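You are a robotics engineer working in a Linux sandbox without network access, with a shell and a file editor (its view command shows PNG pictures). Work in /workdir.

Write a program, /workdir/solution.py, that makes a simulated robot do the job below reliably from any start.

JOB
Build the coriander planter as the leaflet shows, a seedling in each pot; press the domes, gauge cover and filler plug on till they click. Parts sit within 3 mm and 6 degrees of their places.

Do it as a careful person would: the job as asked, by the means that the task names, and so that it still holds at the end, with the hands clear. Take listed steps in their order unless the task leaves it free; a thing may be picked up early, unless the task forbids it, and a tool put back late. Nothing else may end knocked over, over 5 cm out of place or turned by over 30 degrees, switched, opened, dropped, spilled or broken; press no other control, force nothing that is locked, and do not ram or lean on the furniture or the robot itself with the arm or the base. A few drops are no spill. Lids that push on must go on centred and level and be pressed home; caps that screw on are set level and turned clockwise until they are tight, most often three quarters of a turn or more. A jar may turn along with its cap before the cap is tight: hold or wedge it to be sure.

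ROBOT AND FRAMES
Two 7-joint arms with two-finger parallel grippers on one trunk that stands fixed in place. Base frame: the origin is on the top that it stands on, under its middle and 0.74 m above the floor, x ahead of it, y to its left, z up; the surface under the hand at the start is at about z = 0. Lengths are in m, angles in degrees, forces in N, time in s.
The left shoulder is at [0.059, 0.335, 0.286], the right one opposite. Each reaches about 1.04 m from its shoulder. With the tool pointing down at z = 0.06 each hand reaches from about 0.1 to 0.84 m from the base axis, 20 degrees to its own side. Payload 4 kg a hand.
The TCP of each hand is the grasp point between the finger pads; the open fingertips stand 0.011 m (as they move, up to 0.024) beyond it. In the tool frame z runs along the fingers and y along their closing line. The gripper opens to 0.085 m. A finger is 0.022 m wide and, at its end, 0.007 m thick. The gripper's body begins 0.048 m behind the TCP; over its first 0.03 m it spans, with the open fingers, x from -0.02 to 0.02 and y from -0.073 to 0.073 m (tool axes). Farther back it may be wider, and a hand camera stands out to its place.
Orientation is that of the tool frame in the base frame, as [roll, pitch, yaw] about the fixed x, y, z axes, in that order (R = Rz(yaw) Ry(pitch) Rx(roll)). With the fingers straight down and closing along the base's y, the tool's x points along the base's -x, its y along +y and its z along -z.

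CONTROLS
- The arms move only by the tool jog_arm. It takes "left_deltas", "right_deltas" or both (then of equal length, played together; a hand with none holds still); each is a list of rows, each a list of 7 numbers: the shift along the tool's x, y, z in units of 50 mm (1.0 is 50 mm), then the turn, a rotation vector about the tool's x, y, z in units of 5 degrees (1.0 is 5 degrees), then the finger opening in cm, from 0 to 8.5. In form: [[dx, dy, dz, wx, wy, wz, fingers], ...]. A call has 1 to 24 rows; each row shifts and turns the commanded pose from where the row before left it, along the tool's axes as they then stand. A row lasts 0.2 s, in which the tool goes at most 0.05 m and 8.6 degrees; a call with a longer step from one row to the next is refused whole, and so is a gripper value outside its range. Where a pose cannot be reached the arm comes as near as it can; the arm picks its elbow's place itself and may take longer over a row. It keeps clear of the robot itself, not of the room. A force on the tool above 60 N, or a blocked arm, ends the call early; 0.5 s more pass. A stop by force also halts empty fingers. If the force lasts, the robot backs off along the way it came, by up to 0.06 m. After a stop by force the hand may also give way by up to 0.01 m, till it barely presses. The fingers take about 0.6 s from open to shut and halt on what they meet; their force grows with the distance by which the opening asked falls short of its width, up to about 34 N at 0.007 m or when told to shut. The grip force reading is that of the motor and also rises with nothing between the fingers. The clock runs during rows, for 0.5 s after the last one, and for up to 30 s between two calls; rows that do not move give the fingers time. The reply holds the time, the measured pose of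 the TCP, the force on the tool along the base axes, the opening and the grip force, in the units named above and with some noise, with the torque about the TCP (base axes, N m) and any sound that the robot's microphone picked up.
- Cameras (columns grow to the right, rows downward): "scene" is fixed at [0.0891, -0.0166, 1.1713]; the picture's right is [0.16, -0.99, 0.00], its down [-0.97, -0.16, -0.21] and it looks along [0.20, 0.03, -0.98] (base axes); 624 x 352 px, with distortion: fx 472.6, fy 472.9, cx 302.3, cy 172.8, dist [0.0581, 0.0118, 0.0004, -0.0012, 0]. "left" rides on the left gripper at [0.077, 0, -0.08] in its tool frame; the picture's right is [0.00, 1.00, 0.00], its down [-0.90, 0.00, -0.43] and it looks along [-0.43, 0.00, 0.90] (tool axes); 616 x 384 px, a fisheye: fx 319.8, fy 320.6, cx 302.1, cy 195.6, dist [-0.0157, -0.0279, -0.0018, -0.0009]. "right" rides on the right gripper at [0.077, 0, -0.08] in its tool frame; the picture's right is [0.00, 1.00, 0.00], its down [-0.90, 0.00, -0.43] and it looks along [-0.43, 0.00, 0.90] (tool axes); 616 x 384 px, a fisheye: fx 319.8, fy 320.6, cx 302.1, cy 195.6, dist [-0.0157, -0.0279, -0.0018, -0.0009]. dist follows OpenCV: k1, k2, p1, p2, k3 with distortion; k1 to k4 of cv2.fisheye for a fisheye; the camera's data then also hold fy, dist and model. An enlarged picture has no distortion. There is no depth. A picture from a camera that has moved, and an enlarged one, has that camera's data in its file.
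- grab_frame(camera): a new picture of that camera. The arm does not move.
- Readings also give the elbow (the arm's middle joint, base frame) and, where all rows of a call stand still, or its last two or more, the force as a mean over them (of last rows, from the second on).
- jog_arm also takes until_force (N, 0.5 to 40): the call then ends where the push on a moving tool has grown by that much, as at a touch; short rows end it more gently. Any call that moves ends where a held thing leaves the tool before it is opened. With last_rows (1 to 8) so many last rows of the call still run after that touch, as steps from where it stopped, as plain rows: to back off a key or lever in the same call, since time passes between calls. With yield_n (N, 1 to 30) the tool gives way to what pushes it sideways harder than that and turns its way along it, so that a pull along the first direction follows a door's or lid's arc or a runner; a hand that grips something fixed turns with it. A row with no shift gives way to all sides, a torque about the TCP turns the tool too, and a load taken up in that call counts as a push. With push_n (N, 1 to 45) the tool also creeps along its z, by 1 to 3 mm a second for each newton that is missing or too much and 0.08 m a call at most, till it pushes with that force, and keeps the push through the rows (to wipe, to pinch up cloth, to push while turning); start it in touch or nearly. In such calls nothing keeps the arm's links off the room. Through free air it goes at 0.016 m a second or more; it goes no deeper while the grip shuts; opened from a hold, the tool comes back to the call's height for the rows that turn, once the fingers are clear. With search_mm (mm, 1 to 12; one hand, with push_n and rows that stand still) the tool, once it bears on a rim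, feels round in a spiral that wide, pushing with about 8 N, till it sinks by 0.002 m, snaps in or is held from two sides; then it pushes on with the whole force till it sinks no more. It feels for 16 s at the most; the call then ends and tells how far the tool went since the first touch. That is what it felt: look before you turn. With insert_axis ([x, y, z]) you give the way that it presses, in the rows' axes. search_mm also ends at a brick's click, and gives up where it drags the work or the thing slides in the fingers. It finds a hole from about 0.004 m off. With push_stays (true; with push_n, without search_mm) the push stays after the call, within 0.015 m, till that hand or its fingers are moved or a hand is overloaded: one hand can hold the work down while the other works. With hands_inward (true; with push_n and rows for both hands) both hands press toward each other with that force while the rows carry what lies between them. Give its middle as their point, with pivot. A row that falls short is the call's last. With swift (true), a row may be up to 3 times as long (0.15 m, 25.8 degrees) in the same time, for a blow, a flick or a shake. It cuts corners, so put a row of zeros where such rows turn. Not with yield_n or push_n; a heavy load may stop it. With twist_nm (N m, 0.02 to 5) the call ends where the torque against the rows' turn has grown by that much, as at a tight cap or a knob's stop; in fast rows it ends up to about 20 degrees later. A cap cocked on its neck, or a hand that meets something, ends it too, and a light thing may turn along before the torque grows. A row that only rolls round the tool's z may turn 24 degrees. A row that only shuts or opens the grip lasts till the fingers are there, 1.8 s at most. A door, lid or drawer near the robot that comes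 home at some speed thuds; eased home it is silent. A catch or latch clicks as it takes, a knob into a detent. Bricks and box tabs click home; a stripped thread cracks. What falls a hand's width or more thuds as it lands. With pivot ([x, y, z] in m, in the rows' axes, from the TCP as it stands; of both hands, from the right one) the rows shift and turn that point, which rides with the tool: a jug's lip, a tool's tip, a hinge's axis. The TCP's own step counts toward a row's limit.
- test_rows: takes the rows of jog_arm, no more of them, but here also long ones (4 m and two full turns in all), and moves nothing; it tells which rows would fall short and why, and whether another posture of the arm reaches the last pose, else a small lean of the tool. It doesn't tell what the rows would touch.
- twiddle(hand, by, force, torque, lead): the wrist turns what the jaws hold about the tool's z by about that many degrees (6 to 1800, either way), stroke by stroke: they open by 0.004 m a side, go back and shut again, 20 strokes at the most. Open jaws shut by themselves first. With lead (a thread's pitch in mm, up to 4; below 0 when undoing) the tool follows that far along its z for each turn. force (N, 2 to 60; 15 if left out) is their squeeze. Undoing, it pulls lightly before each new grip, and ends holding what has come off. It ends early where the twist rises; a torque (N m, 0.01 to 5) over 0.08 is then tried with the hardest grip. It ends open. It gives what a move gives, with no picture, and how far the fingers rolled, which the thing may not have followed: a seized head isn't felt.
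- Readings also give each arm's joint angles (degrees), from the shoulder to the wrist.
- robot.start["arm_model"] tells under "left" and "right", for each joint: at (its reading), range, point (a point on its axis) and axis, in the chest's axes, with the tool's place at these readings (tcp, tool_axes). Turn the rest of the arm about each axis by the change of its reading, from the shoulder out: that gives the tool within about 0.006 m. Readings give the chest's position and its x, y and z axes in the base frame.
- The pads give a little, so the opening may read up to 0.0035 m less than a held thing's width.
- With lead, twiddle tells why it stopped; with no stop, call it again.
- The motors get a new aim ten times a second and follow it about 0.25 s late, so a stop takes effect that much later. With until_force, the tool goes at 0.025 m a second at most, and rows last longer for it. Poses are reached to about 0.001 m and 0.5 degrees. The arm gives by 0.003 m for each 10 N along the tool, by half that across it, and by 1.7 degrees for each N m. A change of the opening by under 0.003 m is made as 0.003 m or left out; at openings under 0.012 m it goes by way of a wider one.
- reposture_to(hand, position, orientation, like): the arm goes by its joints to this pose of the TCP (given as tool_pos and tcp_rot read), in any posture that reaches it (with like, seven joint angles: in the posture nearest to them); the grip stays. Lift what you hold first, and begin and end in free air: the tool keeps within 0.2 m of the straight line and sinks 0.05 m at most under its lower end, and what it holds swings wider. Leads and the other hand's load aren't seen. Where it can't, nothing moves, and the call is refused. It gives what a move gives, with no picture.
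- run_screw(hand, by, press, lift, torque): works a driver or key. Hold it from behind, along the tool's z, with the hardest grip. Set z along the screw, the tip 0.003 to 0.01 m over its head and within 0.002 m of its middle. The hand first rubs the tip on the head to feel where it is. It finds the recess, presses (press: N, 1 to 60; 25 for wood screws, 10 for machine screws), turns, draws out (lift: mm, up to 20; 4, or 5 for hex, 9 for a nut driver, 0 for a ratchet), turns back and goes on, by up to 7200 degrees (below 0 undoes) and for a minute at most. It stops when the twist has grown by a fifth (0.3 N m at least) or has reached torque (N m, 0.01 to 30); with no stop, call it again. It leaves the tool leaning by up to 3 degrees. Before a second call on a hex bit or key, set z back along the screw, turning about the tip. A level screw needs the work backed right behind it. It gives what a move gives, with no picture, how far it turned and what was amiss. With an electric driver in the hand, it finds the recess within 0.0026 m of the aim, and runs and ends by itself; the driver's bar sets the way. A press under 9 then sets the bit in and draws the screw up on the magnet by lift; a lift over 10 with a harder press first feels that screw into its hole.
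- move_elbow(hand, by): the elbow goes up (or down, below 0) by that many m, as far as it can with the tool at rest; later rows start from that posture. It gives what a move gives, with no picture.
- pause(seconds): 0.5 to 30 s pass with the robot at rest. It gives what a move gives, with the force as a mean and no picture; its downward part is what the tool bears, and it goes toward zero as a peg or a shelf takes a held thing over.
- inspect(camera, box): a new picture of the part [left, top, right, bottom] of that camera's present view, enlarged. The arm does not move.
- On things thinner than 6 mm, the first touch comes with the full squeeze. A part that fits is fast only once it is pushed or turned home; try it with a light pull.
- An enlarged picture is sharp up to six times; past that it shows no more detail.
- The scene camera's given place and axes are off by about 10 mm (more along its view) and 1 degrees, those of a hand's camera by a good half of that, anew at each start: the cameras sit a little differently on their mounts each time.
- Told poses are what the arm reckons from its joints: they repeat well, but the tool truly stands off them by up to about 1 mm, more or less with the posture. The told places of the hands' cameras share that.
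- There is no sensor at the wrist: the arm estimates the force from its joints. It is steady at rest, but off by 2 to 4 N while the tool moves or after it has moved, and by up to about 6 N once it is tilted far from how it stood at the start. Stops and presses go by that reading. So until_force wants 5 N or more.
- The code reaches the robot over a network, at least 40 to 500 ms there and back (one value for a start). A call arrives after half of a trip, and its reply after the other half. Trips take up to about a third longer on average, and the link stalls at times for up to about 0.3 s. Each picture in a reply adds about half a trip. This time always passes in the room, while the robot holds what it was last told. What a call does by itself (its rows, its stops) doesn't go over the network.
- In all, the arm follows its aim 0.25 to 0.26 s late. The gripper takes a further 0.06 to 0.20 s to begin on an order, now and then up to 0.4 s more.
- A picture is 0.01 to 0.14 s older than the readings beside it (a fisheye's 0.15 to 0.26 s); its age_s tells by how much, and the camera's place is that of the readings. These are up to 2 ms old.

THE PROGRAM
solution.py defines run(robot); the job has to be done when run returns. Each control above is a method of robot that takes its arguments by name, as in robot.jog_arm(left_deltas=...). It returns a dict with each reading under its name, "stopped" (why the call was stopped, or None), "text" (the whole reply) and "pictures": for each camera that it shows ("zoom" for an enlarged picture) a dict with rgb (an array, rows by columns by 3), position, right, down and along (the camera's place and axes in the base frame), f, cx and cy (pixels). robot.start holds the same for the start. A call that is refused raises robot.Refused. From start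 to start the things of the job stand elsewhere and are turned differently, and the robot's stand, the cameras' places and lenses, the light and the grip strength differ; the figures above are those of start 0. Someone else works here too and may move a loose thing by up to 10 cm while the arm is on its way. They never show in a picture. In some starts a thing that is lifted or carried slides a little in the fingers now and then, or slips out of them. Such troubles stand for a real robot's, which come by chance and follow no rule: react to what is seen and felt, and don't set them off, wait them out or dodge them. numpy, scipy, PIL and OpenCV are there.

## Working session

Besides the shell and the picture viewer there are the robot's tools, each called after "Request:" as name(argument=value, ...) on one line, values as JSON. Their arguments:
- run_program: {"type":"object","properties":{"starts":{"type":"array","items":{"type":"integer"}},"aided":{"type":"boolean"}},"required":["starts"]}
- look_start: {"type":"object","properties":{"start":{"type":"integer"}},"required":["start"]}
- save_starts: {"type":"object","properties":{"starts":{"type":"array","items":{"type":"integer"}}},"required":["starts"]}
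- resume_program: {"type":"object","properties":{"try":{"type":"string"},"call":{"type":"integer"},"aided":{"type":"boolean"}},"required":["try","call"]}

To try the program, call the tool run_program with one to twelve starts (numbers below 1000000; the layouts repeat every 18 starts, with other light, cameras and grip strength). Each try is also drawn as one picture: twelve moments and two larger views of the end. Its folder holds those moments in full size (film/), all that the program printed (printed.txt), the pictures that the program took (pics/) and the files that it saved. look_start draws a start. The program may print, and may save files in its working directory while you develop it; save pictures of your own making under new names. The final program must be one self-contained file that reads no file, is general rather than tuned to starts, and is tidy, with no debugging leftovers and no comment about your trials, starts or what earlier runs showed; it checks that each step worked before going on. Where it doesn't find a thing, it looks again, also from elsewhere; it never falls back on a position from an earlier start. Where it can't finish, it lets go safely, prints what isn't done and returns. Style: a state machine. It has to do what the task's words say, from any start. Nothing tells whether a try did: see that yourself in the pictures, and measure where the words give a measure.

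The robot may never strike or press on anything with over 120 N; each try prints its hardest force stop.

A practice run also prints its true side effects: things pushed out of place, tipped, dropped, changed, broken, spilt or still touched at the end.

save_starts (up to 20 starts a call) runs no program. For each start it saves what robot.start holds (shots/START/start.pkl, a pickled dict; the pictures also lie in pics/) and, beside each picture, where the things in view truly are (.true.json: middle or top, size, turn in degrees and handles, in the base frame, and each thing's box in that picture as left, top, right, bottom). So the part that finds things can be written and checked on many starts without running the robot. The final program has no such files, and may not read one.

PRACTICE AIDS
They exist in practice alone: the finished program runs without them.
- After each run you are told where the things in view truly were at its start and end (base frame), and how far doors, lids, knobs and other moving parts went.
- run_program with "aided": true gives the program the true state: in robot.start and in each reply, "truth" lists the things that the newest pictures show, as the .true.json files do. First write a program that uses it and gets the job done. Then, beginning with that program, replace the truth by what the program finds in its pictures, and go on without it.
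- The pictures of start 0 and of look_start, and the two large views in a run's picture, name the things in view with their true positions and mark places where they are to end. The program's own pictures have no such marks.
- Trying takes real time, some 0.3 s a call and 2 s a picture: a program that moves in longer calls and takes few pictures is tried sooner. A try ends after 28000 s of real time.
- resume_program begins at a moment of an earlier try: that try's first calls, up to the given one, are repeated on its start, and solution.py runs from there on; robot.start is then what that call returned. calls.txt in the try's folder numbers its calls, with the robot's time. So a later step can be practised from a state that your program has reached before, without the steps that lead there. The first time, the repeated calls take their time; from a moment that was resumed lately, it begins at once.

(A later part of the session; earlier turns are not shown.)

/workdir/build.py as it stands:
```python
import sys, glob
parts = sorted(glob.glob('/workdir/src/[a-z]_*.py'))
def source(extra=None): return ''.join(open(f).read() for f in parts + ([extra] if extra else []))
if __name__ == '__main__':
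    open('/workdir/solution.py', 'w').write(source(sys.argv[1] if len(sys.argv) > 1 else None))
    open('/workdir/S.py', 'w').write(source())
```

```bash
cd /workdir && cat src/g_grasp.py
```

```text
# ---------------------------------------------------------------- ways to hold a part

# In mm: the width and the fingertips' height for a hold from above; the width and the pads' height for a slanted one.
GRIPS = {WICK: (12, 21, 12, 24), FLOAT: (15, 82, 15, 85), PLUG: (29.4, 12, 29.4, 20), COVER: (29.3, 24, 29.5, 30),
         POT: (46.7, 41.2, 56, 37.6), SEEDLING: (35.4, 45, 35.4, 47), DOME: (53, 44, 53, 48)}
# The width and the pads' height for holds nearer the ends, where there is no room for the others.
SPARE_GRIPS = {WICK: [(12, 12), (12, 32)], FLOAT: [(15, 35), (15, 10), (15, 102)], PLUG: [(29.4, 15)], COVER: [(29.8, 14), (29.3, 45), (30, 4)],
               POT: [(40, 13), (38, 4)], SEEDLING: [(31, 20), (28.5, 7)], DOME: [(53.2, 20), (52, 64)]}
SLANTS = (180,) + tuple(side * slant for slant in (20, 35, 45, 55, 63, 90, 115, 135) for side in (1, -1))
STEEPEST = 64
REGRASP = 4


@dataclass
class Hold:
    """A tool pose that takes a part, the part's width there, how far the fingers open for it, and how it turns as they shut."""
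    tool: Pose
    width: float
    cost: float
    opening: float
    twist: Pose

    def is_from_above(self, part):
        return angle_between(self.tool.axis, -part.pose.axis) < 5


def hold_at(tip, R, width, cost):
    return Hold(Pose(tip - fingertip(width) * R[:, 2], R), width, cost, width, Pose(np.zeros(3), np.eye(3)))


def lifted(tool, part):
    return tool.shifted((0.09 if part.perched else 0.05) * UP)


def deck_holds(deck):
    """By the handle, or by the web between the middle holes."""
    ways = [((0, 45, 14), 0, 10, 0), ((np.mean(STATIONS[1:3]), 0, 3), 90, 21, 2), ((np.mean(STATIONS[2:]), 0, 3), 90, 21, 2.5)]
    return [hold_at(deck.pose.apply(np.array(tip) * MM), deck.pose.R @ tool_down(yaw + flip), width * MM, cost)
            for tip, yaw, width, cost in ways for flip in (0, 180)]


def air_under_hand(tool, width):
    """The height of the hand's lowest point as it lets go of a part of that width."""
    balls = carried(np.vstack([hand_balls(width), hand_balls(width + 0.011)]), tool.p, tool.R)
    return (balls[:, 2] - balls[:, 3]).min()


def can_stand(tool, width):
    """Whether a part can be stood on the table from this hold, given in the part's frame."""
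    return angle_between(tool.axis, -UP) < STEEPEST + 6 and air_under_hand(tool, width) > 0.001


def approaches(part, slant, yaw=0):
    """The tool's axes all round a part, slanted so far from its axis, that are steep and level enough."""
    every = own_frame(part).R @ turn(UP, np.arange(0, 360, 15.0)) @ turn(EY, slant) @ tool_down(yaw)
    return every[(every[:, 2, 2] < -np.cos(np.radians(STEEPEST))) & (np.abs(every[:, 2, 1]) < 0.6)]


def own_frame(part):
    axis = part.pose.axis
    return Pose(part.pose.p, turn(UP, heading_of(axis)) @ turn(EY, angle_between(axis, UP)))


def slanted_holds(part, width, height, floor, cost):
    """Holds with the pads at that height on the part, from which it has to be set down and taken again."""
    found = [hold_at(part.pose.apply(height * UP) + PAD * R[:, 2], R, width,
                     cost + REGRASP * (slant == 180) + 2 * abs(R[2, 1]) + max(0, angle_between(R[:, 2], -UP) - 50, abs(slant) % 90 - 50) / 25)
             for slant in SLANTS for R in approaches(part, slant)]
    return [replace(hold, cost=hold.cost + REGRASP * (1 if can_stand(own_frame(part).inverse() @ hold.tool, width) else 2))
            for hold in off_the_floor(found, part, floor)]


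def skewed_holds(part, width, height, floor):
    """Holds that meet a lying part askew and turn it as the fingers shut."""
    found, centre, skin = [], part.pose.apply(height * UP), part.pose.apply(part.kind.skin)
    for skew in (20, -20, 40, -40):
        twist = Pose(centre - turn(UP, skew) @ centre, turn(UP, skew))
        for hold in slanted_holds(Thing(part.kind, twist @ part.pose), width, height, floor, 6 + abs(skew) / 20):
            x, y, z = hold.tool.local(skin).T
            span = 2 * np.abs(y[(np.abs(x) < PAD + 0.004) & (z < fingertip(width) + 0.004)]).max(initial=width / 2)
            found.append(replace(hold, twist=twist, opening=np.ceil(span / 0.004) * 0.004))
    return found


def holds(part, floor):
    """Ways to hold a part; the cost tells how far it then still is from being ready for its seat."""
    if not part.kind.round:
        return deck_holds(part)
    top_width, tip_height, *side_grip = np.array(GRIPS[part.kind]) * MM
    spare_grips = np.array(SPARE_GRIPS[part.kind]) * MM
    found = [hold_at(part.pose.apply(tip_height * UP), R, top_width, 0) for R in approaches(part, 0)] + slanted_holds(part, *side_grip, floor, 0)
    for cost, grip in enumerate(spare_grips if part.pose.axis[2] < 0.8 else []):
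        found += slanted_holds(part, *grip, floor, 2 + 2 * cost)
    for grip in [side_grip, spare_grips[0]] * is_lying(part):
        found += skewed_holds(part, *grip, floor)
    if is_lying(part) and part.kind in (WICK, *FLAT_TOPPED):
        by_its_ends = [hold_at(part.middle + min(PAD, 0.028 - top_width / 2) * R[:, 2], R, part.kind.height, 2 * REGRASP + 1.5)
                       for yaw in (90, 270) for R in approaches(part, 90, yaw)]
        found += off_the_floor(by_its_ends, part, floor)
    return found


def off_the_floor(holds, part, floor):
    """Holds of one width, drawn back till the fingertips clear the floor; without those whose pads would then miss the part."""
    if not holds:
        return []
    axis, width = part.pose.axis, holds[0].width
    p, R = stacked([hold.tool for hold in holds])
    tips = np.vstack([balls[balls[:, 2] > -0.01] for balls in (hand_balls(width), hand_balls(min(OPEN, width + 0.016)))])
    back = -unit(R[..., 2] - np.outer(R[..., 2] @ axis, axis)) if is_lying(part) else np.tile(UP, (len(holds), 1))
    lifts, sunk = np.zeros((len(holds), 1)), max(0, -clearance(floor, np.insert(part.pose.apply(part.kind.skin), 3, 0, 1)))
    for _ in range(4):
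        lifts[:, 0] += np.maximum(0.0017 - clearance(floor, carried(tips, p + lifts * back, R)), 0) / np.maximum(back[:, 2], 0.3)
    return [replace(hold, tool=hold.tool.shifted(lift * way)) for hold, lift, way in zip(holds, lifts, back)
            if lift - sunk < PAD * np.abs(way @ hold.tool.R[:, ::2]).sum() - 0.0033]


def hand_room(tools, width, opening, solids, floor, load=None):
    """For each tool pose, the least room round the hand on its way in and as it shuts; negative where the floor is in the way."""
    p, R = stacked(tools)
    opened = hand_balls(opening)
    balls = np.vstack([hand_balls(width), opened] + [opened - (0, 0, back, 0) for back in (0.012, 0.03, 0.055)])
    balls = carried(balls, p, R)
    return np.where(clearance(floor, balls) > 0.0003, clearance(solids, balls), -1)


def clear_holds(part, solids, floor, least=0.0015):
    """The holds for which there is room, each with the fingers' opening that suits it best."""
    clear, every = [], holds(part, floor) + (holds(upended(part), floor) if part.kind is WICK and is_lying(part) else [])
    for width, span in {(hold.width, hold.opening) for hold in every if hold.opening < OPEN}:
        group = [hold for hold in every if (hold.width, hold.opening) == (width, span)]
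        plays = np.minimum([0.008, 0.005, 0.003], (OPEN - span) / 2)
        rooms = np.array([hand_room([hold.tool for hold in group], width, span + 2 * play, solids, floor) for play in plays])
        margins = np.minimum(rooms, plays[:, None])
        for hold, margin, room in zip(group, margins.T, rooms.T):
            best = margin.argmax()
            if margin[best] > least:
                crowding = (0.008 - margin[best]) * 200 + max(0, 0.02 - room[best]) * 25
                clear.append(replace(hold, cost=hold.cost + crowding, opening=span + 2 * plays[best]))
    return clear


def free_spots(scene, radius, giver, takers, count=8):
    """Level spots of that radius where one arm can leave a part for any of the takers, each with a cost."""
    low, high = scene.table_top()
    spots = grid(np.maximum(low + 0.1, (0.15, -1)), high - 0.1, 0.02, scene.ground).reshape(-1, 3)
    ring = spots[:, None] + radius * heading(np.arange(0, 360, 30))
    spots = spots[(np.ptp(scene.ground(ring), axis=1) < MM) & (spots[:, 2] < 0.014)]
    handy = {arm: arm.reaches_down(spots + 0.04 * UP) & (np.linalg.norm(spots - arm.chain.shoulder, axis=1) > 0.4) for arm in (giver, *takers)}
    balls = np.stack([np.c_[spots + UP * height, np.zeros(len(spots))] for height in (0.01, 0.04, 0.08)], 1)
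    room = clearance(scene.standing(), balls, 0.09)
    way = np.linalg.norm(spots - (giver.pose.p + scene.carrier().pose.p) / 2, axis=1)
    cost = (0.09 - room) * 40 + way * 2 + 1.5 * ~handy[giver] + 0.5 * ~handy[takers[0]]
    cost[(room < max(radius, 0.035)) | ~np.any([handy[arm] for arm in takers], 0)] = np.inf
    chosen = []
    while len(chosen) < count and np.isfinite(cost.min()):
        chosen.append((spots[cost.argmin()], cost.min()))
        cost[np.linalg.norm(spots - chosen[-1][0], axis=1) < 0.06] = np.inf
    return chosen


def set_down_bearings(load, width):
    """The ways to set a held part down, each as a cost, its turn with the tool's yaw at zero, and the height of its middle."""
    kind, tool = load.kind, tool_down(0)
    axis, (pitch, lying_height) = tool @ load.pose.axis, LYING[kind]
    goals = [(UP, kind.height / 2), (turn(UP, heading_of(axis)) @ turn(EY, pitch) @ UP, lying_height), (-UP, kind.height / 2)]
    ways = []
    for regrasps, (goal, height) in enumerate(goals):
        if angle_between(axis, goal) < STEEPEST + 6:
            R = righting(axis, goal) @ tool @ load.pose.R
            drop = max(0.0, MM - air_under_hand(posed(kind, height * UP, R).pose @ load.pose.inverse(), width))
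            ways.append((regrasps * (REGRASP + 2) + drop / MM, R, height + drop))
    return ways


def uprighting_tools(part):
    """Tool poses that take a lying part so that it can be stood up."""
    width, height = np.array(GRIPS[part.kind][2:]) * MM
    frame = turn(UP, heading_of(part.pose.axis)) @ turn(EY, LYING[part.kind][0] - 45)
    return [hold_at(part.pose.apply(height * UP), frame @ tool_down(yaw), width, 0).tool for yaw in (0, 180)]
```

```bash
cd /workdir && cat src/h_job.py
```

```text
# ---------------------------------------------------------------- the job

State = Enum("State", "SURVEY CHOOSE SEARCH APPROACH REACH GRASP RESET CARRY INSERT PRESS VERIFY RECOVER DONE")

HOVER = 0.07
HOPELESS = 16
MOST_SETBACKS, MOST_TRIES, MOST_SWEEPS = 40, 16, 3
SURVEY_SPOTS = ((0.12, 0.40), (-0.11, 0.42), (-0.16, 0.14), (0.10, 0.14))


class Job:
    """The state machine: each state is a method that returns the next state."""

    def __init__(self, robot):
        self.scene = Scene()
        self.arms = [Arm(robot, hand, self.scene) for hand in HANDS]
        self.arms[0].other, self.arms[1].other = self.arms[::-1]
        self.arm, self.seat, self.part, self.views = self.arms[0], None, None, []
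        self.taken, self.last_seen, self.sweep = None, {}, []
        self.setbacks, self.sweeps, self.misses, self.tries = 0, 0, 0, dict.fromkeys(self.scene.seats, 0)

    def run(self):
        state = State.SURVEY
        while state is not State.DONE:
            try:
                state = getattr(self, state.name.lower())()
            except Setback as setback:
                self.setbacks += 1
                print(f"{state.name.lower()}: {setback}")
                state = State.RECOVER if self.setbacks < MOST_SETBACKS else State.DONE
        self.finish()

    def use(self, arm):
        self.arm = arm.other
        arm.other.park()
        self.arm = arm

    # Getting to know the table.

    def survey(self):
        views = []
        for arm in self.arms:
            self.use(arm)
            views += self.calibrate(arm)
            for x, y in SURVEY_SPOTS:
                views.append(arm.look_at(self.scene.board.pose.apply((x, y * arm.side, 0)), 0.44, (0, 12, 24)))
        take_stock(self.scene, views, *self.scene.table_top())
        self.seat = self.next_seat()
        return State.CHOOSE

    def calibrate(self, arm):
        """Finds board, leaflet, tank and deck, and from several views of them how the hand's camera sits; returns the views."""
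        scene, aside = self.scene, 0.03 * self.setbacks * heading(130 * self.setbacks)
        views = [arm.look_at(np.array([0.36, y * arm.side, 0]) + aside, 0.44, (0, 12)) for y in (0.2, -0.03)]
        for x, z, yaw in ((0.38, 0.2, 100), (0.36, 0.28, 180), (0.38, 0.22, 260)):
            arm.go_to_any([(0, [Pose(np.array([x, -0.04, z]) + aside, tool_down(yaw - 40 * arm.side))], None)], OPEN)
            views.append(arm.snap())
        tank, deck = calibrate(arm, views, [find_fixture(kind, views, np.array([0.36, 0]), 0.25, 0.012)[0] for kind in (TANK, DECK)])
        if scene.board is None:
            board = find_board(views, [tank, deck])
            scene.board, scene.leaflet, scene.seats[0].part, scene.loose = board, find_leaflet(views, board), tank, [deck]
        return views

    def look(self, point, distance, sides, without):
        """Looks at a point from one side or two."""
        self.views = []
        for leans in ((15, 30), (0, 15, 30))[-sides:]:
            self.views.append(self.arm.look_at(point, distance, leans, without, self.views))

    def look_round(self, point, sides=2):
        """Takes stock of what lies round a point."""
        point = point * (1, 1, 0) + UP * (self.scene.ground(point[None])[0] + 0.01)
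        aimed_at = [part for part in self.scene.loose if np.linalg.norm((part.middle - point)[:2]) < 0.015]
        self.look(point, 0.3, sides, aimed_at)
        low, high = self.scene.table_top()
        take_stock(self.scene, self.views, np.maximum(point[:2] - 0.14, low), np.minimum(point[:2] + 0.14, high), aimed_at)

    def find_planter(self):
        """Looks for the planter afresh; True if it has moved."""
        scene, carrier = self.scene, self.scene.carrier()
        self.look(carrier.middle, 0.34, 2, scene.fitted())
        found = find_again(carrier, self.views, scene.standing([carrier, scene.seats[0].part]), 0.7)
        moved = apart(found.pose, carrier.pose)[0] > 0.002
        scene.move_planter(found.pose @ carrier.pose.inverse())
        return moved

    def search(self):
        """Looks over the table spot by spot, beginning where such a part was last seen."""
        if not self.sweep:
            self.sweeps += 1
            if self.sweeps > MOST_SWEEPS:
                return State.DONE
            low, high = self.scene.table_top()
            spots = grid(low + 0.04 * (self.sweeps + 1), high - 0.03, 0.18, lambda spots: 0).reshape(-1, 3)
            hint = self.last_seen.get(self.seat.kind, self.scene.board.middle)
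            self.sweep = [hint] + sorted(spots, key=lambda spot: np.linalg.norm(spot - hint) + 0.6 * (spot[1] * hint[1] < 0))
        spot = self.sweep.pop(0)
        self.use(self.arms[int(spot[1] < 0)])
        self.look_round(spot, min(self.sweeps, 2))
        return State.CHOOSE

    # Picking a part.

    def choose(self):
        """Picks the part for the next seat; but first one that has strayed onto the planter, or else one that is in its way."""
        scene, seat = self.scene, self.next_seat()
        if seat is None:
            return State.DONE
        if seat is not self.seat:
            self.seat, self.sweep, self.sweeps = seat, [], 0
        parts = [part for part in scene.loose if part.kind is seat.kind]
        if not parts:
            return State.SEARCH
        self.tries[seat] += 1
        if self.tries[seat] > MOST_TRIES:
            return State.DONE
        strays = [part for part in scene.loose if near([bounds(scene.carrier())], part.middle, 0.03) and scene.is_over_planter(part.middle)]
        neighbours = [other for other in scene.loose if other not in parts and any(near(other.solids(), part.middle, 0.09) for part in parts)]
        neighbours = [other for other in neighbours if other.kind.round]
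        best = self.easiest(strays) or self.easiest(parts, HOPELESS) or self.easiest(neighbours, HOPELESS) or self.easiest(parts)
        if best is None:
            self.use(self.arms[int(parts[0].middle[1] < 0)])
            self.look_round(parts[0].middle)
            raise Setback(f"no {seat.kind.name} can be taken")
        arm, self.part = best
        self.use(arm)
        return State.APPROACH

    def next_seat(self):
        return next((seat for seat in self.scene.seats if seat.part is None), None)

    def options(self, part):
        """Each arm's ways to take the part, as (cost, stops, hold)."""
        clear = clear_holds(part, self.scene.standing([part]) + self.arm.guard + self.arm.other.guard, self.scene.floor())
        handover = {arm: REGRASP * (not self.serves(arm)) for arm in self.arms}
        stops = [[backed_off(hold.tool, HOVER), hold.tool, lifted(hold.tool, part)] for hold in clear]
        return {arm: [(hold.cost + cost * hold.is_from_above(part), way, hold) for hold, way in zip(clear, stops)]
                for arm, cost in handover.items()}

    def serves(self, arm):
        """Whether the arm reaches the present seat."""
        kind = self.seat.kind
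        height = GRIPS[kind][1] + 20 if kind.round else 35
        return arm.reaches_down(self.seat.pose(height).p)[0]

    def easiest(self, parts, limit=np.inf):
        """The arm and the part that go best together, at a cost under the limit; or None."""
        choices = []
        for part in parts:
            for arm, options in self.options(part).items():
                if options:
                    costs = arm.costs(options, OPEN, self.scene.solids() + arm.other.guard)
                    across = max(0, -arm.side * part.middle[1]) * 5
                    choices.append((costs.min() + across + 0.3 * (arm is not self.arm) + 10 * max(0, SURE - part.belief), arm, part))
        choices = [choice for choice in choices if choice[0] < limit]
        return min(choices, key=lambda choice: choice[0])[1:] if choices else None

    def approach(self):
        """Looks at the part from nearby, as it may have been moved."""
        kind, expected = self.part.kind, self.part.middle
        self.last_seen[kind], self.misses = expected, 0
        if kind is DECK:
            self.find_planter()
            self.look(expected, 0.38, 2, [self.part])
            self.part.pose = find_again(self.part, self.views, self.scene.standing([self.part])).pose
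            return State.REACH
        self.look_round(expected)
        found = [part for part in self.scene.loose if part.kind is kind and np.linalg.norm(part.middle - expected) < 0.025]
        if not found:
            return State.CHOOSE
        self.part = found[0]
        return State.REACH

    def reach(self):
        """Brings the open hand over the part."""
        arm, part = self.arm, self.part
        options = self.options(part)[arm]
        best = arm.first_reachable(options, OPEN)
        if best is None:
            arm.shunned += [stops[0] for _, stops, _ in options] * 3
            raise Setback(f"the {arm.hand} arm finds no way to the {part.kind.name}")
        route, stops, arm.hold = best
        arm.shunned.append(stops[0])
        arm.travel(route, OPEN)
        return State.GRASP

    def grasp(self):
        arm, part, scene = self.arm, self.part, self.scene
        hold = self.aim(arm.hold)
        if hold is None:
            self.count_miss(f"there is no room to take the {part.kind.name}")
            return State.REACH
        arm.opening = hold.opening
        arm.line(backed_off(hold.tool, HOVER - 0.015))
        if not arm.would_reach(hold.tool):
            raise Setback(f"the {part.kind.name} is out of reach this way")
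        if not arm.feel(hold.tool, 0.005, 9) or apart(arm.pose, hold.tool)[0] > 0.003:
            raise Setback(f"the hand met something on its way to the {part.kind.name}")
        arm.fingers(0)
        if not -0.003 - 0.08 * hold.width < arm.gap - hold.width < 0.0022:
            scene.mirages.append(part)
            raise Setback(f"the fingers missed the {part.kind.name}")
        scene.loose.remove(part)
        arm.shunned.pop()
        self.taken = part.kind
        arm.take(part, hold)
        arm.line(lifted(arm.pose, part), 0.012)
        ready = part.kind is self.seat.kind and hold.is_from_above(part) and self.serves(arm)
        return State.CARRY if ready else State.RESET

    def aim(self, planned):
        """The hold nearest to the planned one after a last look at the part; None if the part calls for another."""
        arm, part, scene = self.arm, self.part, self.scene
        view, solids = arm.snap(part.points()), scene.solids([part])
        self.views.append(view)
        fit = identify(part, self.views, scene.ground, solids)
        fit, = refine([Guess(fit, Pose(fit.middle, np.eye(3)), (1.5, 1.5, 0.7, 0, 0, 0))], [view], (3, 2, 1.2), solids)
        share, amount = support(fit, [view], solids)
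        if fit.belief < LIKELY - 0.1 or (share < 0.2 and amount > 0.3):
            scene.mirages.append(part)
            self.look_round(part.middle)
            raise Setback(f"the {part.kind.name} is not where it was seen")
        turned, part.pose = angle_between(fit.pose.axis, part.pose.axis) > 30, fit.pose
        alike = [(cost + apart(hold.tool, planned.tool)[1] / 2, stops, hold) for cost, stops, hold in self.options(part)[arm]
                 if apart(hold.tool, planned.tool)[1] < 25 and not turned]
        for _, stops, hold in sorted(alike, key=lambda option: option[0]):
            if arm.can_go_on(arm.q, [arm.pose] + stops, arm.obstacles()):
                return hold
        return None

    def count_miss(self, trouble):
        self.misses += 1
        if self.misses > 2:
            raise Setback(trouble)

    # Bringing it somewhere.

    def placings(self, goals, hover):
        """Options for putting the held part at any of the (cost, pose) goals with room to let go."""
        if not goals:
            return []
        arm = self.arm
        tools = [goal @ arm.load.pose.inverse() for _, goal in goals]
        rooms = hand_room(tools, arm.hold.width, arm.hold.width + 0.008, self.scene.standing() + arm.guard + arm.other.guard, self.scene.floor())
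        return [(cost + max(0, 0.012 - room) * 120, [tool.shifted(hover * UP), tool, backed_off(tool, HOVER)], goal)
                for (cost, goal), tool, room in zip(goals, tools, rooms) if room > 0.0005]

    def reset(self):
        """Stands the part on a free spot, or lays it there, so that it can be taken again in a better way."""
        arm, scene, kind = self.arm, self.scene, self.arm.load.kind
        if kind is DECK:
            goals = [(0, self.part.pose)]
        else:
            goals = [goal for way in set_down_bearings(arm.load, arm.hold.width) for goal in self.free_places(*way)]
        _, goal = arm.go_to_any(self.placings(goals, 0.05))
        arm.measure_load(arm.snap(arm.held().points()))
        arm.feel(arm.tool_for(goal.shifted(0.008 * UP)), 0.005, 7)
        arm.feel(arm.tool_for(goal.shifted(-0.004 * UP)), MM, 5)
        if arm.held().pose.p[2] > goal.p[2] + 0.009:
            arm.shunned.append(arm.tool_for(goal.shifted(0.05 * UP)))
            self.lift_clear()
            self.look_round(goal.p)
            raise Setback(f"the spot for the {kind.name} is not free")
        scene.loose.append(Thing(kind, goal, 1.0))
        self.taken = None
        arm.let_go(HOVER)
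        return State.CHOOSE

    def free_places(self, extra, R, height):
        """Poses in which to set the held part down with that bearing, each with a cost."""
        arm, scene, kind = self.arm, self.scene, self.arm.load.kind
        takers = [one for one in (arm, arm.other) if self.serves(one) or kind is not self.seat.kind] or self.arms
        spots = free_spots(scene, 0.01 + (GRIPS[kind][2] * MM if abs(R[2, 2]) > 0.8 else kind.height) / 2, arm, takers)
        goals = [(cost + extra, posed(kind, spot + height * UP, turn(UP, yaw) @ R).pose) for spot, cost in spots for yaw in range(0, 360, 20)]
        if goals and is_lying(Thing(kind, goals[0][1])):
            tools, width = [tool for _, goal in goals for tool in uprighting_tools(Thing(kind, goal))], GRIPS[kind][2] * MM
            options = [(0, [backed_off(tool, HOVER), tool], None) for tool in tools]
            later = np.min([one.costs(options, OPEN, scene.solids()) + (one is not arm) for one in self.arms], 0)
            later[hand_room(tools, width, width + 0.016, scene.standing(), []) < 0.008] = np.inf
            goals = [(cost + min(more, 2 * REGRASP), goal) for (cost, goal), more in zip(goals, later.reshape(-1, 2).min(1))]
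        return goals

    def carry(self):
        """Brings the part over its seat."""
        arm, seat, scene = self.arm, self.seat, self.scene
        goals = []
        for yaw in range(0, 360, 15) if seat.kind.round else [0]:
            goal = seat.pose(max(seat.aim, 0)) @ Pose(np.zeros(3), turn(UP, yaw))
            eye = (goal.shifted(seat.entry * MM * UP) @ arm.load.pose.inverse() @ arm.mount).p
            ring = seat.pose(seat.entry + 2).apply(circle(0, 0, 0, 20, 12))
            goals.append((2 * hidden(scene.standing(), ring, eye).mean(), goal))
        arm.go_to_any(self.placings(goals, (seat.free + 30) * MM))
        if seat.kind.round and self.locate_seat(arm.snap()) < 0.2:
            if self.find_planter():
                return State.CARRY
            arm.go_to_any(self.placings(goals, (seat.free + 30) * MM))
        arm.measure_load(arm.snap(arm.held().points()))
        if not arm.feel(arm.tool_for(seat.pose(seat.free + 12)), 0.005, 8):
            self.lift_clear()
            self.look_round(seat.pose().p)
            raise Setback(f"something is in the way of the {seat.kind.name}")
        self.misses = 0
        return State.INSERT

    def locate_seat(self, view):
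        """Corrects the planter's pose, and that of the pot that takes the part, from a view; returns the belief in it."""
        scene, host = self.scene, self.seat.host.part
        carrier, held = scene.carrier(), self.arm.held().solids()
        solids = scene.standing([carrier, scene.seats[0].part]) + held
        fit, = refine([Guess(carrier, carrier.pose, (3, 3, 0.3, 0.1, 0.1, 0.7))], [view], (5, 3, 1.5, 1), solids)
        belief = support(fit, [view], solids)[0]
        if belief > 0.2:
            scene.move_planter(fit.pose @ carrier.pose.inverse())
        if host.kind.round:
            solids = scene.standing([host]) + held
            host.pose = refine([Guess(host, host.pose, (1, 1, 0.5, 0.3, 0.3, 0))], [view], (2, 1.2, 0.8), solids)[0].pose
        return belief

    def height(self):
        """How far the held part is above its seat, in mm."""
        return self.seat.pose().local(self.arm.held().pose.p)[2] / MM

    def insert(self):
        """Lines the part up by sight and lowers it by feel."""
        arm, seat = self.arm, self.seat
        if abs(self.height() - seat.entry - 10) > 3:
            arm.feel(arm.tool_for(seat.pose(seat.entry + 10)), 0.005, 7)
        view = arm.snap()
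        self.locate_seat(view)
        arm.measure_load(view, self.scene.standing(), SLIDES + SHOVES * bool(self.misses))
        if angle_between(arm.load.pose.axis, -UP) > 9:
            raise Setback(f"the {seat.kind.name} sits askew in the fingers")
        arm.feel(arm.tool_for(seat.pose(seat.entry + 3)), 0.003, 7)
        untouched = arm.feel(arm.tool_for(seat.pose(seat.aim)), 0.0015 if seat.entry < 20 else 0.003, 6)
        if self.height() > seat.jam:
            arm.push(12, 5, search_mm=4)
        if seat.clicks and arm.clicked:
            return State.PRESS
        if self.height() < (-3.5 if untouched else -7):
            return self.try_again("does not land")
        if self.height() > seat.jam:
            return self.try_again("does not go in")
        return State.PRESS if seat.clicks else self.release()

    def press(self):
        for force in (28, 40):
            self.arm.push(force, 12)
            if self.arm.clicked:
                return self.release()
        return self.try_again("does not click")

    def try_again(self, trouble):
        self.count_miss(f"the {self.seat.kind.name} {trouble}")
        self.arm.line(self.arm.pose.shifted(UP * max(self.seat.entry + 10 - self.height(), 4) * MM), 0.005)
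        return State.INSERT

    def release(self):
        self.seat.part = Thing(self.seat.kind, self.seat.pose())
        self.arm.let_go(HOVER)
        return State.VERIFY

    # Checking, and putting things right.

    def is_home(self, seat, views):
        part = seat.part
        solids = self.scene.standing([part] + [seat.host.part] * (part.kind is DECK))
        fit, = refine([Guess(part, part.pose, (2, 2, 2, 2, 2, 0 if part.kind.round else 1))], views, (4, 2, 1.2), solids)
        seen = support(fit, views, solids)[0] > 0.3 or (part.kind is SEEDLING and any(is_planted(seat.host.part, view) for view in views))
        off = np.abs(seat.pose().local(fit.pose.p)) / MM
        return seen and (off < (3.5, 3.5, 3)).all() and angle_between(fit.pose.axis, UP) < 6

    def verify(self):
        seat, scene = self.seat, self.scene
        if not (self.is_home(seat, [self.arm.snap()]) or self.arm.clicked):
            self.look(seat.part.middle, 0.24, 2, [seat.part])
            if not self.is_home(seat, self.views):
                seat.part = None
                raise Setback(f"the {seat.kind.name} is not home")
        self.taken = None
        if not scene.wanted(seat.kind):
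            scene.loose = [other for other in scene.loose if other.kind is not seat.kind]
        return State.CHOOSE

    def lift_clear(self):
        self.arm.withdraw(UP * np.clip(0.27 - self.arm.pose.p[2], 0.001, 0.09))

    def recover(self):
        """Frees the hand, and looks for a part that has got away."""
        arm, scene = self.arm, self.scene
        if arm.load:
            self.lift_clear()
            return State.RESET
        if arm.pose.p[2] < 0.25:
            arm.fingers(min(OPEN, arm.gap + 0.012))
            arm.withdraw(-0.05 * arm.pose.axis)
        if self.seat is None and not scene.seats[1].part:
            return State.SURVEY
        if self.taken and self.seat.part is None:
            kind, self.taken, self.sweep = self.taken, None, []
            self.look_for_lost(kind, arm.pose.p)
        return State.VERIFY if self.taken else State.CHOOSE

    def look_for_lost(self, kind, point):
        """Looks for a part that has left the fingers about here: in its seat, and lying about."""
        scene, seat = self.scene, self.seat
        self.last_seen[kind] = point
        at_seat = kind is seat.kind and np.linalg.norm((point - seat.pose().p)[:2]) < 0.08
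        if kind is DECK:
            scene.loose.append(Thing(DECK, seat.pose() if at_seat else self.part.pose, 1.0))
            return
        if at_seat:
            self.look(seat.pose(kind.height / MM / 2).p, 0.24, 2, [])
            perched = find_perched(seat, self.views, scene)
            if perched:
                scene.loose.append(perched)
                return
        self.look_round(point)

    def finish(self):
        """Sets down what is still held, lifts both hands clear and tells what is not done."""
        for arm in self.arms:
            with suppress(Setback):
                if arm.load:
                    arm.feel(arm.pose.shifted(-UP * arm.pose.p[2]), 0.005, 6)
                    arm.let_go(HOVER)
            with suppress(Setback):
                arm.park()
        left = [seat.kind.name for seat in self.scene.seats if seat.part is None]
        print("Not fitted: " + ", ".join(left) if left else "The planter is built.")


def run(robot):
    Job(robot).run()
```

```bash
cd /workdir && export OMP_NUM_THREADS=1 && python3 build.py x_debug.py && cat plan_test.py && (timeout 500 python3 plan_test.py 023_start118 023_start94 > tmp/pt_a.txt 2>&1 & timeout 500 python3 plan_test.py 023_start91 023_start93 > tmp/pt_b.txt 2>&1; wait); tail -c 1500 tmp/pt_a.txt; tail -c 1500 tmp/pt_b.txt
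```

```text
"""Planning-only test: kinematic robot, perfect vision, scene from a pickle."""
import sys, time, pickle, glob, numpy as np, S, fake
from S import *
KINDS={k.name:k for k in list(LYING)+[DECK]}
def leaflet(d): return Thing(LEAFLET,Pose(*d['leaflet']) if 'leaflet' in d else Pose(*d['board'])@Pose(np.array([0.195,0.005,0]),np.eye(3)))
class FV:
    def __init__(s,arm): s.blockers=[]; s.camera=arm.camera()
    def frames(s,*a): return True
def loose(j,d):
    L=[Thing(KINDS[n],Pose(p,R),0.9) for n,p,R,b in d['loose']]
    return [t for t in L if t.kind in (WICK,DECK) or not overlap(t,[bounds(j.scene.seats[0].part)]+j.scene.leaflet.solids())]
def test(layout, verbose=False):
    f=f'scenes/{layout}.pkl' if layout.isdigit() else sorted(glob.glob(f'runs/{layout}/scene*.pkl'))[0]
    d=pickle.load(open(f,'rb')); robot=fake.Fake(int(layout) if layout.isdigit() else pickle.load(open(f'runs/{layout}/start.pkl','rb'))); j=Job(robot); log=[]
    S.take_stock=lambda *a:None; Arm.snap=lambda a,*x:FV(a)
    S.fit_resting=lambda t,*a:Thing(t.kind,t.pose,0.9); S.find_again=lambda t,*a:t; S.calibrate=lambda a,v,f:f
    S.refine=lambda gs,*a,**k:[replace(g.thing) for g in gs]; S.support=lambda *a:(0.9,1)
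    fixt={BOARD:Thing(BOARD,Pose(*d['board'])),TANK:Thing(TANK,Pose(*d['fitted'][0])),DECK:[Thing(DECK,Pose(p,R)) for n,p,R,b in d['loose'] if n=='deck'][0]}
    S.find_fixture=lambda kind,*a: [fixt[kind]]; S.find_board=lambda *a: fixt[BOARD]; S.find_leaflet=lambda *a: leaflet(d)
    survey=j.survey
    def sv():
        r=survey(); j.scene.loose=loose(j,d); return r
    j.survey=sv
    jog=robot.jog_arm
    def jog2(**kw):
        r=jog(**kw)
        for a in j.arms:
            if robot.gap[a.hand]<0.009:
                P=a.chain.pose(robot.q[a.hand]); w=a.hold.width if a.load else min([j.arm.hold],key=lambda h:apart(h.tool,P)[0]*500+apart(h.tool,P)[1]).width
                r[a.hand+'_finger_gap']=w
        r['heard']='click'
        if kw.get('until_force')==6 and j.seat.aim<0 and j.arm.load:
            a=j.arm; P=a.tool_for(j.seat.pose()); robot.q[a.hand]=a.chain.settle(robot.q[a.hand],P.p,P.R)[0]; g=r[a.hand+'_finger_gap']; r=robot.reply(); r[a.hand+'_finger_gap']=g; r['stopped']='touch'
        return r
    robot.jog_arm=jog2
    rep=robot.reposture_to
    def rep2(**kw):
        r=rep(**kw)
        for a in j.arms:
            if a.load: r[a.hand+'_finger_gap']=a.hold.width
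        return r
    robot.reposture_to=rep2
    me=robot.move_elbow
    def me2(**kw):
        r=me(**kw)
        for a in j.arms:
            if a.load: r[a.hand+'_finger_gap']=a.hold.width
        return r
    robot.move_elbow=me2
    g=j.grasp
    def g2():
        r=g()
        if j.arm.load: log.append(f"{j.part.kind.name[:2]}{j.arm.hand[0].upper()}{'' if r is State.CARRY else '~'}{j.arm.hold.cost:.1f}")
        return r
    j.grasp=g2
    def search():
        print('  missing', j.seat.kind.name); j.seat.part=Thing(j.seat.kind,j.seat.pose()); return State.CHOOSE
    j.search=search
    S.MOST_SETBACKS=8
    t=time.time(); j.run()
    print(f'layout {layout}: robot {robot.t:.0f}s calls {robot.n} rep {robot.nrep} elbow {getattr(robot,'nel',0)} cpu {time.time()-t:.0f}s setbacks {j.setbacks} |',' '.join(log), flush=True)
    return j
if __name__=='__main__':
    for l in sys.argv[1:]: test(l)
  missing dome
The planter is built.
layout 023_start118: robot 1199s calls 519 rep 17 elbow 2 cpu 190s setbacks 0 | wiR0.0 wiR0.1 wiR~5.6 wiR0.0 wiR~4.2 wiL0.0 deL0.2 flR~4.0 flR0.0 fiR~8.5 fiR~4.6 fiL0.0 gaR~6.8 gaR0.0 poL0.0 poL0.0 poR0.0 poR~10.0 poR~4.2 poR0.0 seL0.0 seL0.0 seR0.0 seL~12.3 seL~4.2 seR0.0 doR~4.0 doR0.0 doR~4.7 doR0.0 doR~4.8 doR0.0
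The planter is built.
layout 023_start94: robot 981s calls 421 rep 14 elbow 0 cpu 155s setbacks 0 | wiR0.2 wiR0.2 wiL0.2 wiL1.5 deR0.0 flR0.0 fiR0.0 gaR~8.0 gaR~4.2 gaR0.0 poL0.0 poL0.0 poL0.0 poL~9.5 poL~4.0 poL0.0 seL0.0 seL0.0 seL0.0 seL~8.3 seL~4.2 seR0.0 doR0.0 doR0.0 doR~4.4 doR0.0 doR~4.0 doR0.0
The planter is built.
layout 023_start91: robot 1189s calls 504 rep 28 elbow 0 cpu 203s setbacks 0 | wiR0.9 wiR0.2 wiR~4.3 wiR0.0 wiL~5.1 wiL0.0 deL0.0 flR~4.0 flR0.0 fiR0.0 gaR~6.0 gaR0.0 poL0.0 poL0.0 poL~5.3 poL~4.0 poL0.0 poR~4.8 poL0.0 seL0.0 seL0.0 seR0.0 seL~4.0 seL0.0 doR0.0 doR~4.7 doR0.0 doL~4.7 doR0.0 doL~7.2 doR0.0
  missing dome
The planter is built.
layout 023_start93: robot 1023s calls 460 rep 7 elbow 0 cpu 142s setbacks 0 | wiR0.0 wiR0.1 wiR0.3 wiR~4.2 wiR0.0 deR0.0 flR0.0 fiL0.3 gaR~4.7 gaR0.0 poL0.0 poL0.0 poR0.0 poL~4.0 poL0.0 seL0.0 seR0.0 seL~8.0 seL~4.0 seL0.0 seL~8.7 seL~4.0 seL0.0 doR~4.6 doR0.0 doR~4.5 doR0.0 doR~6.0 doR0.0
```

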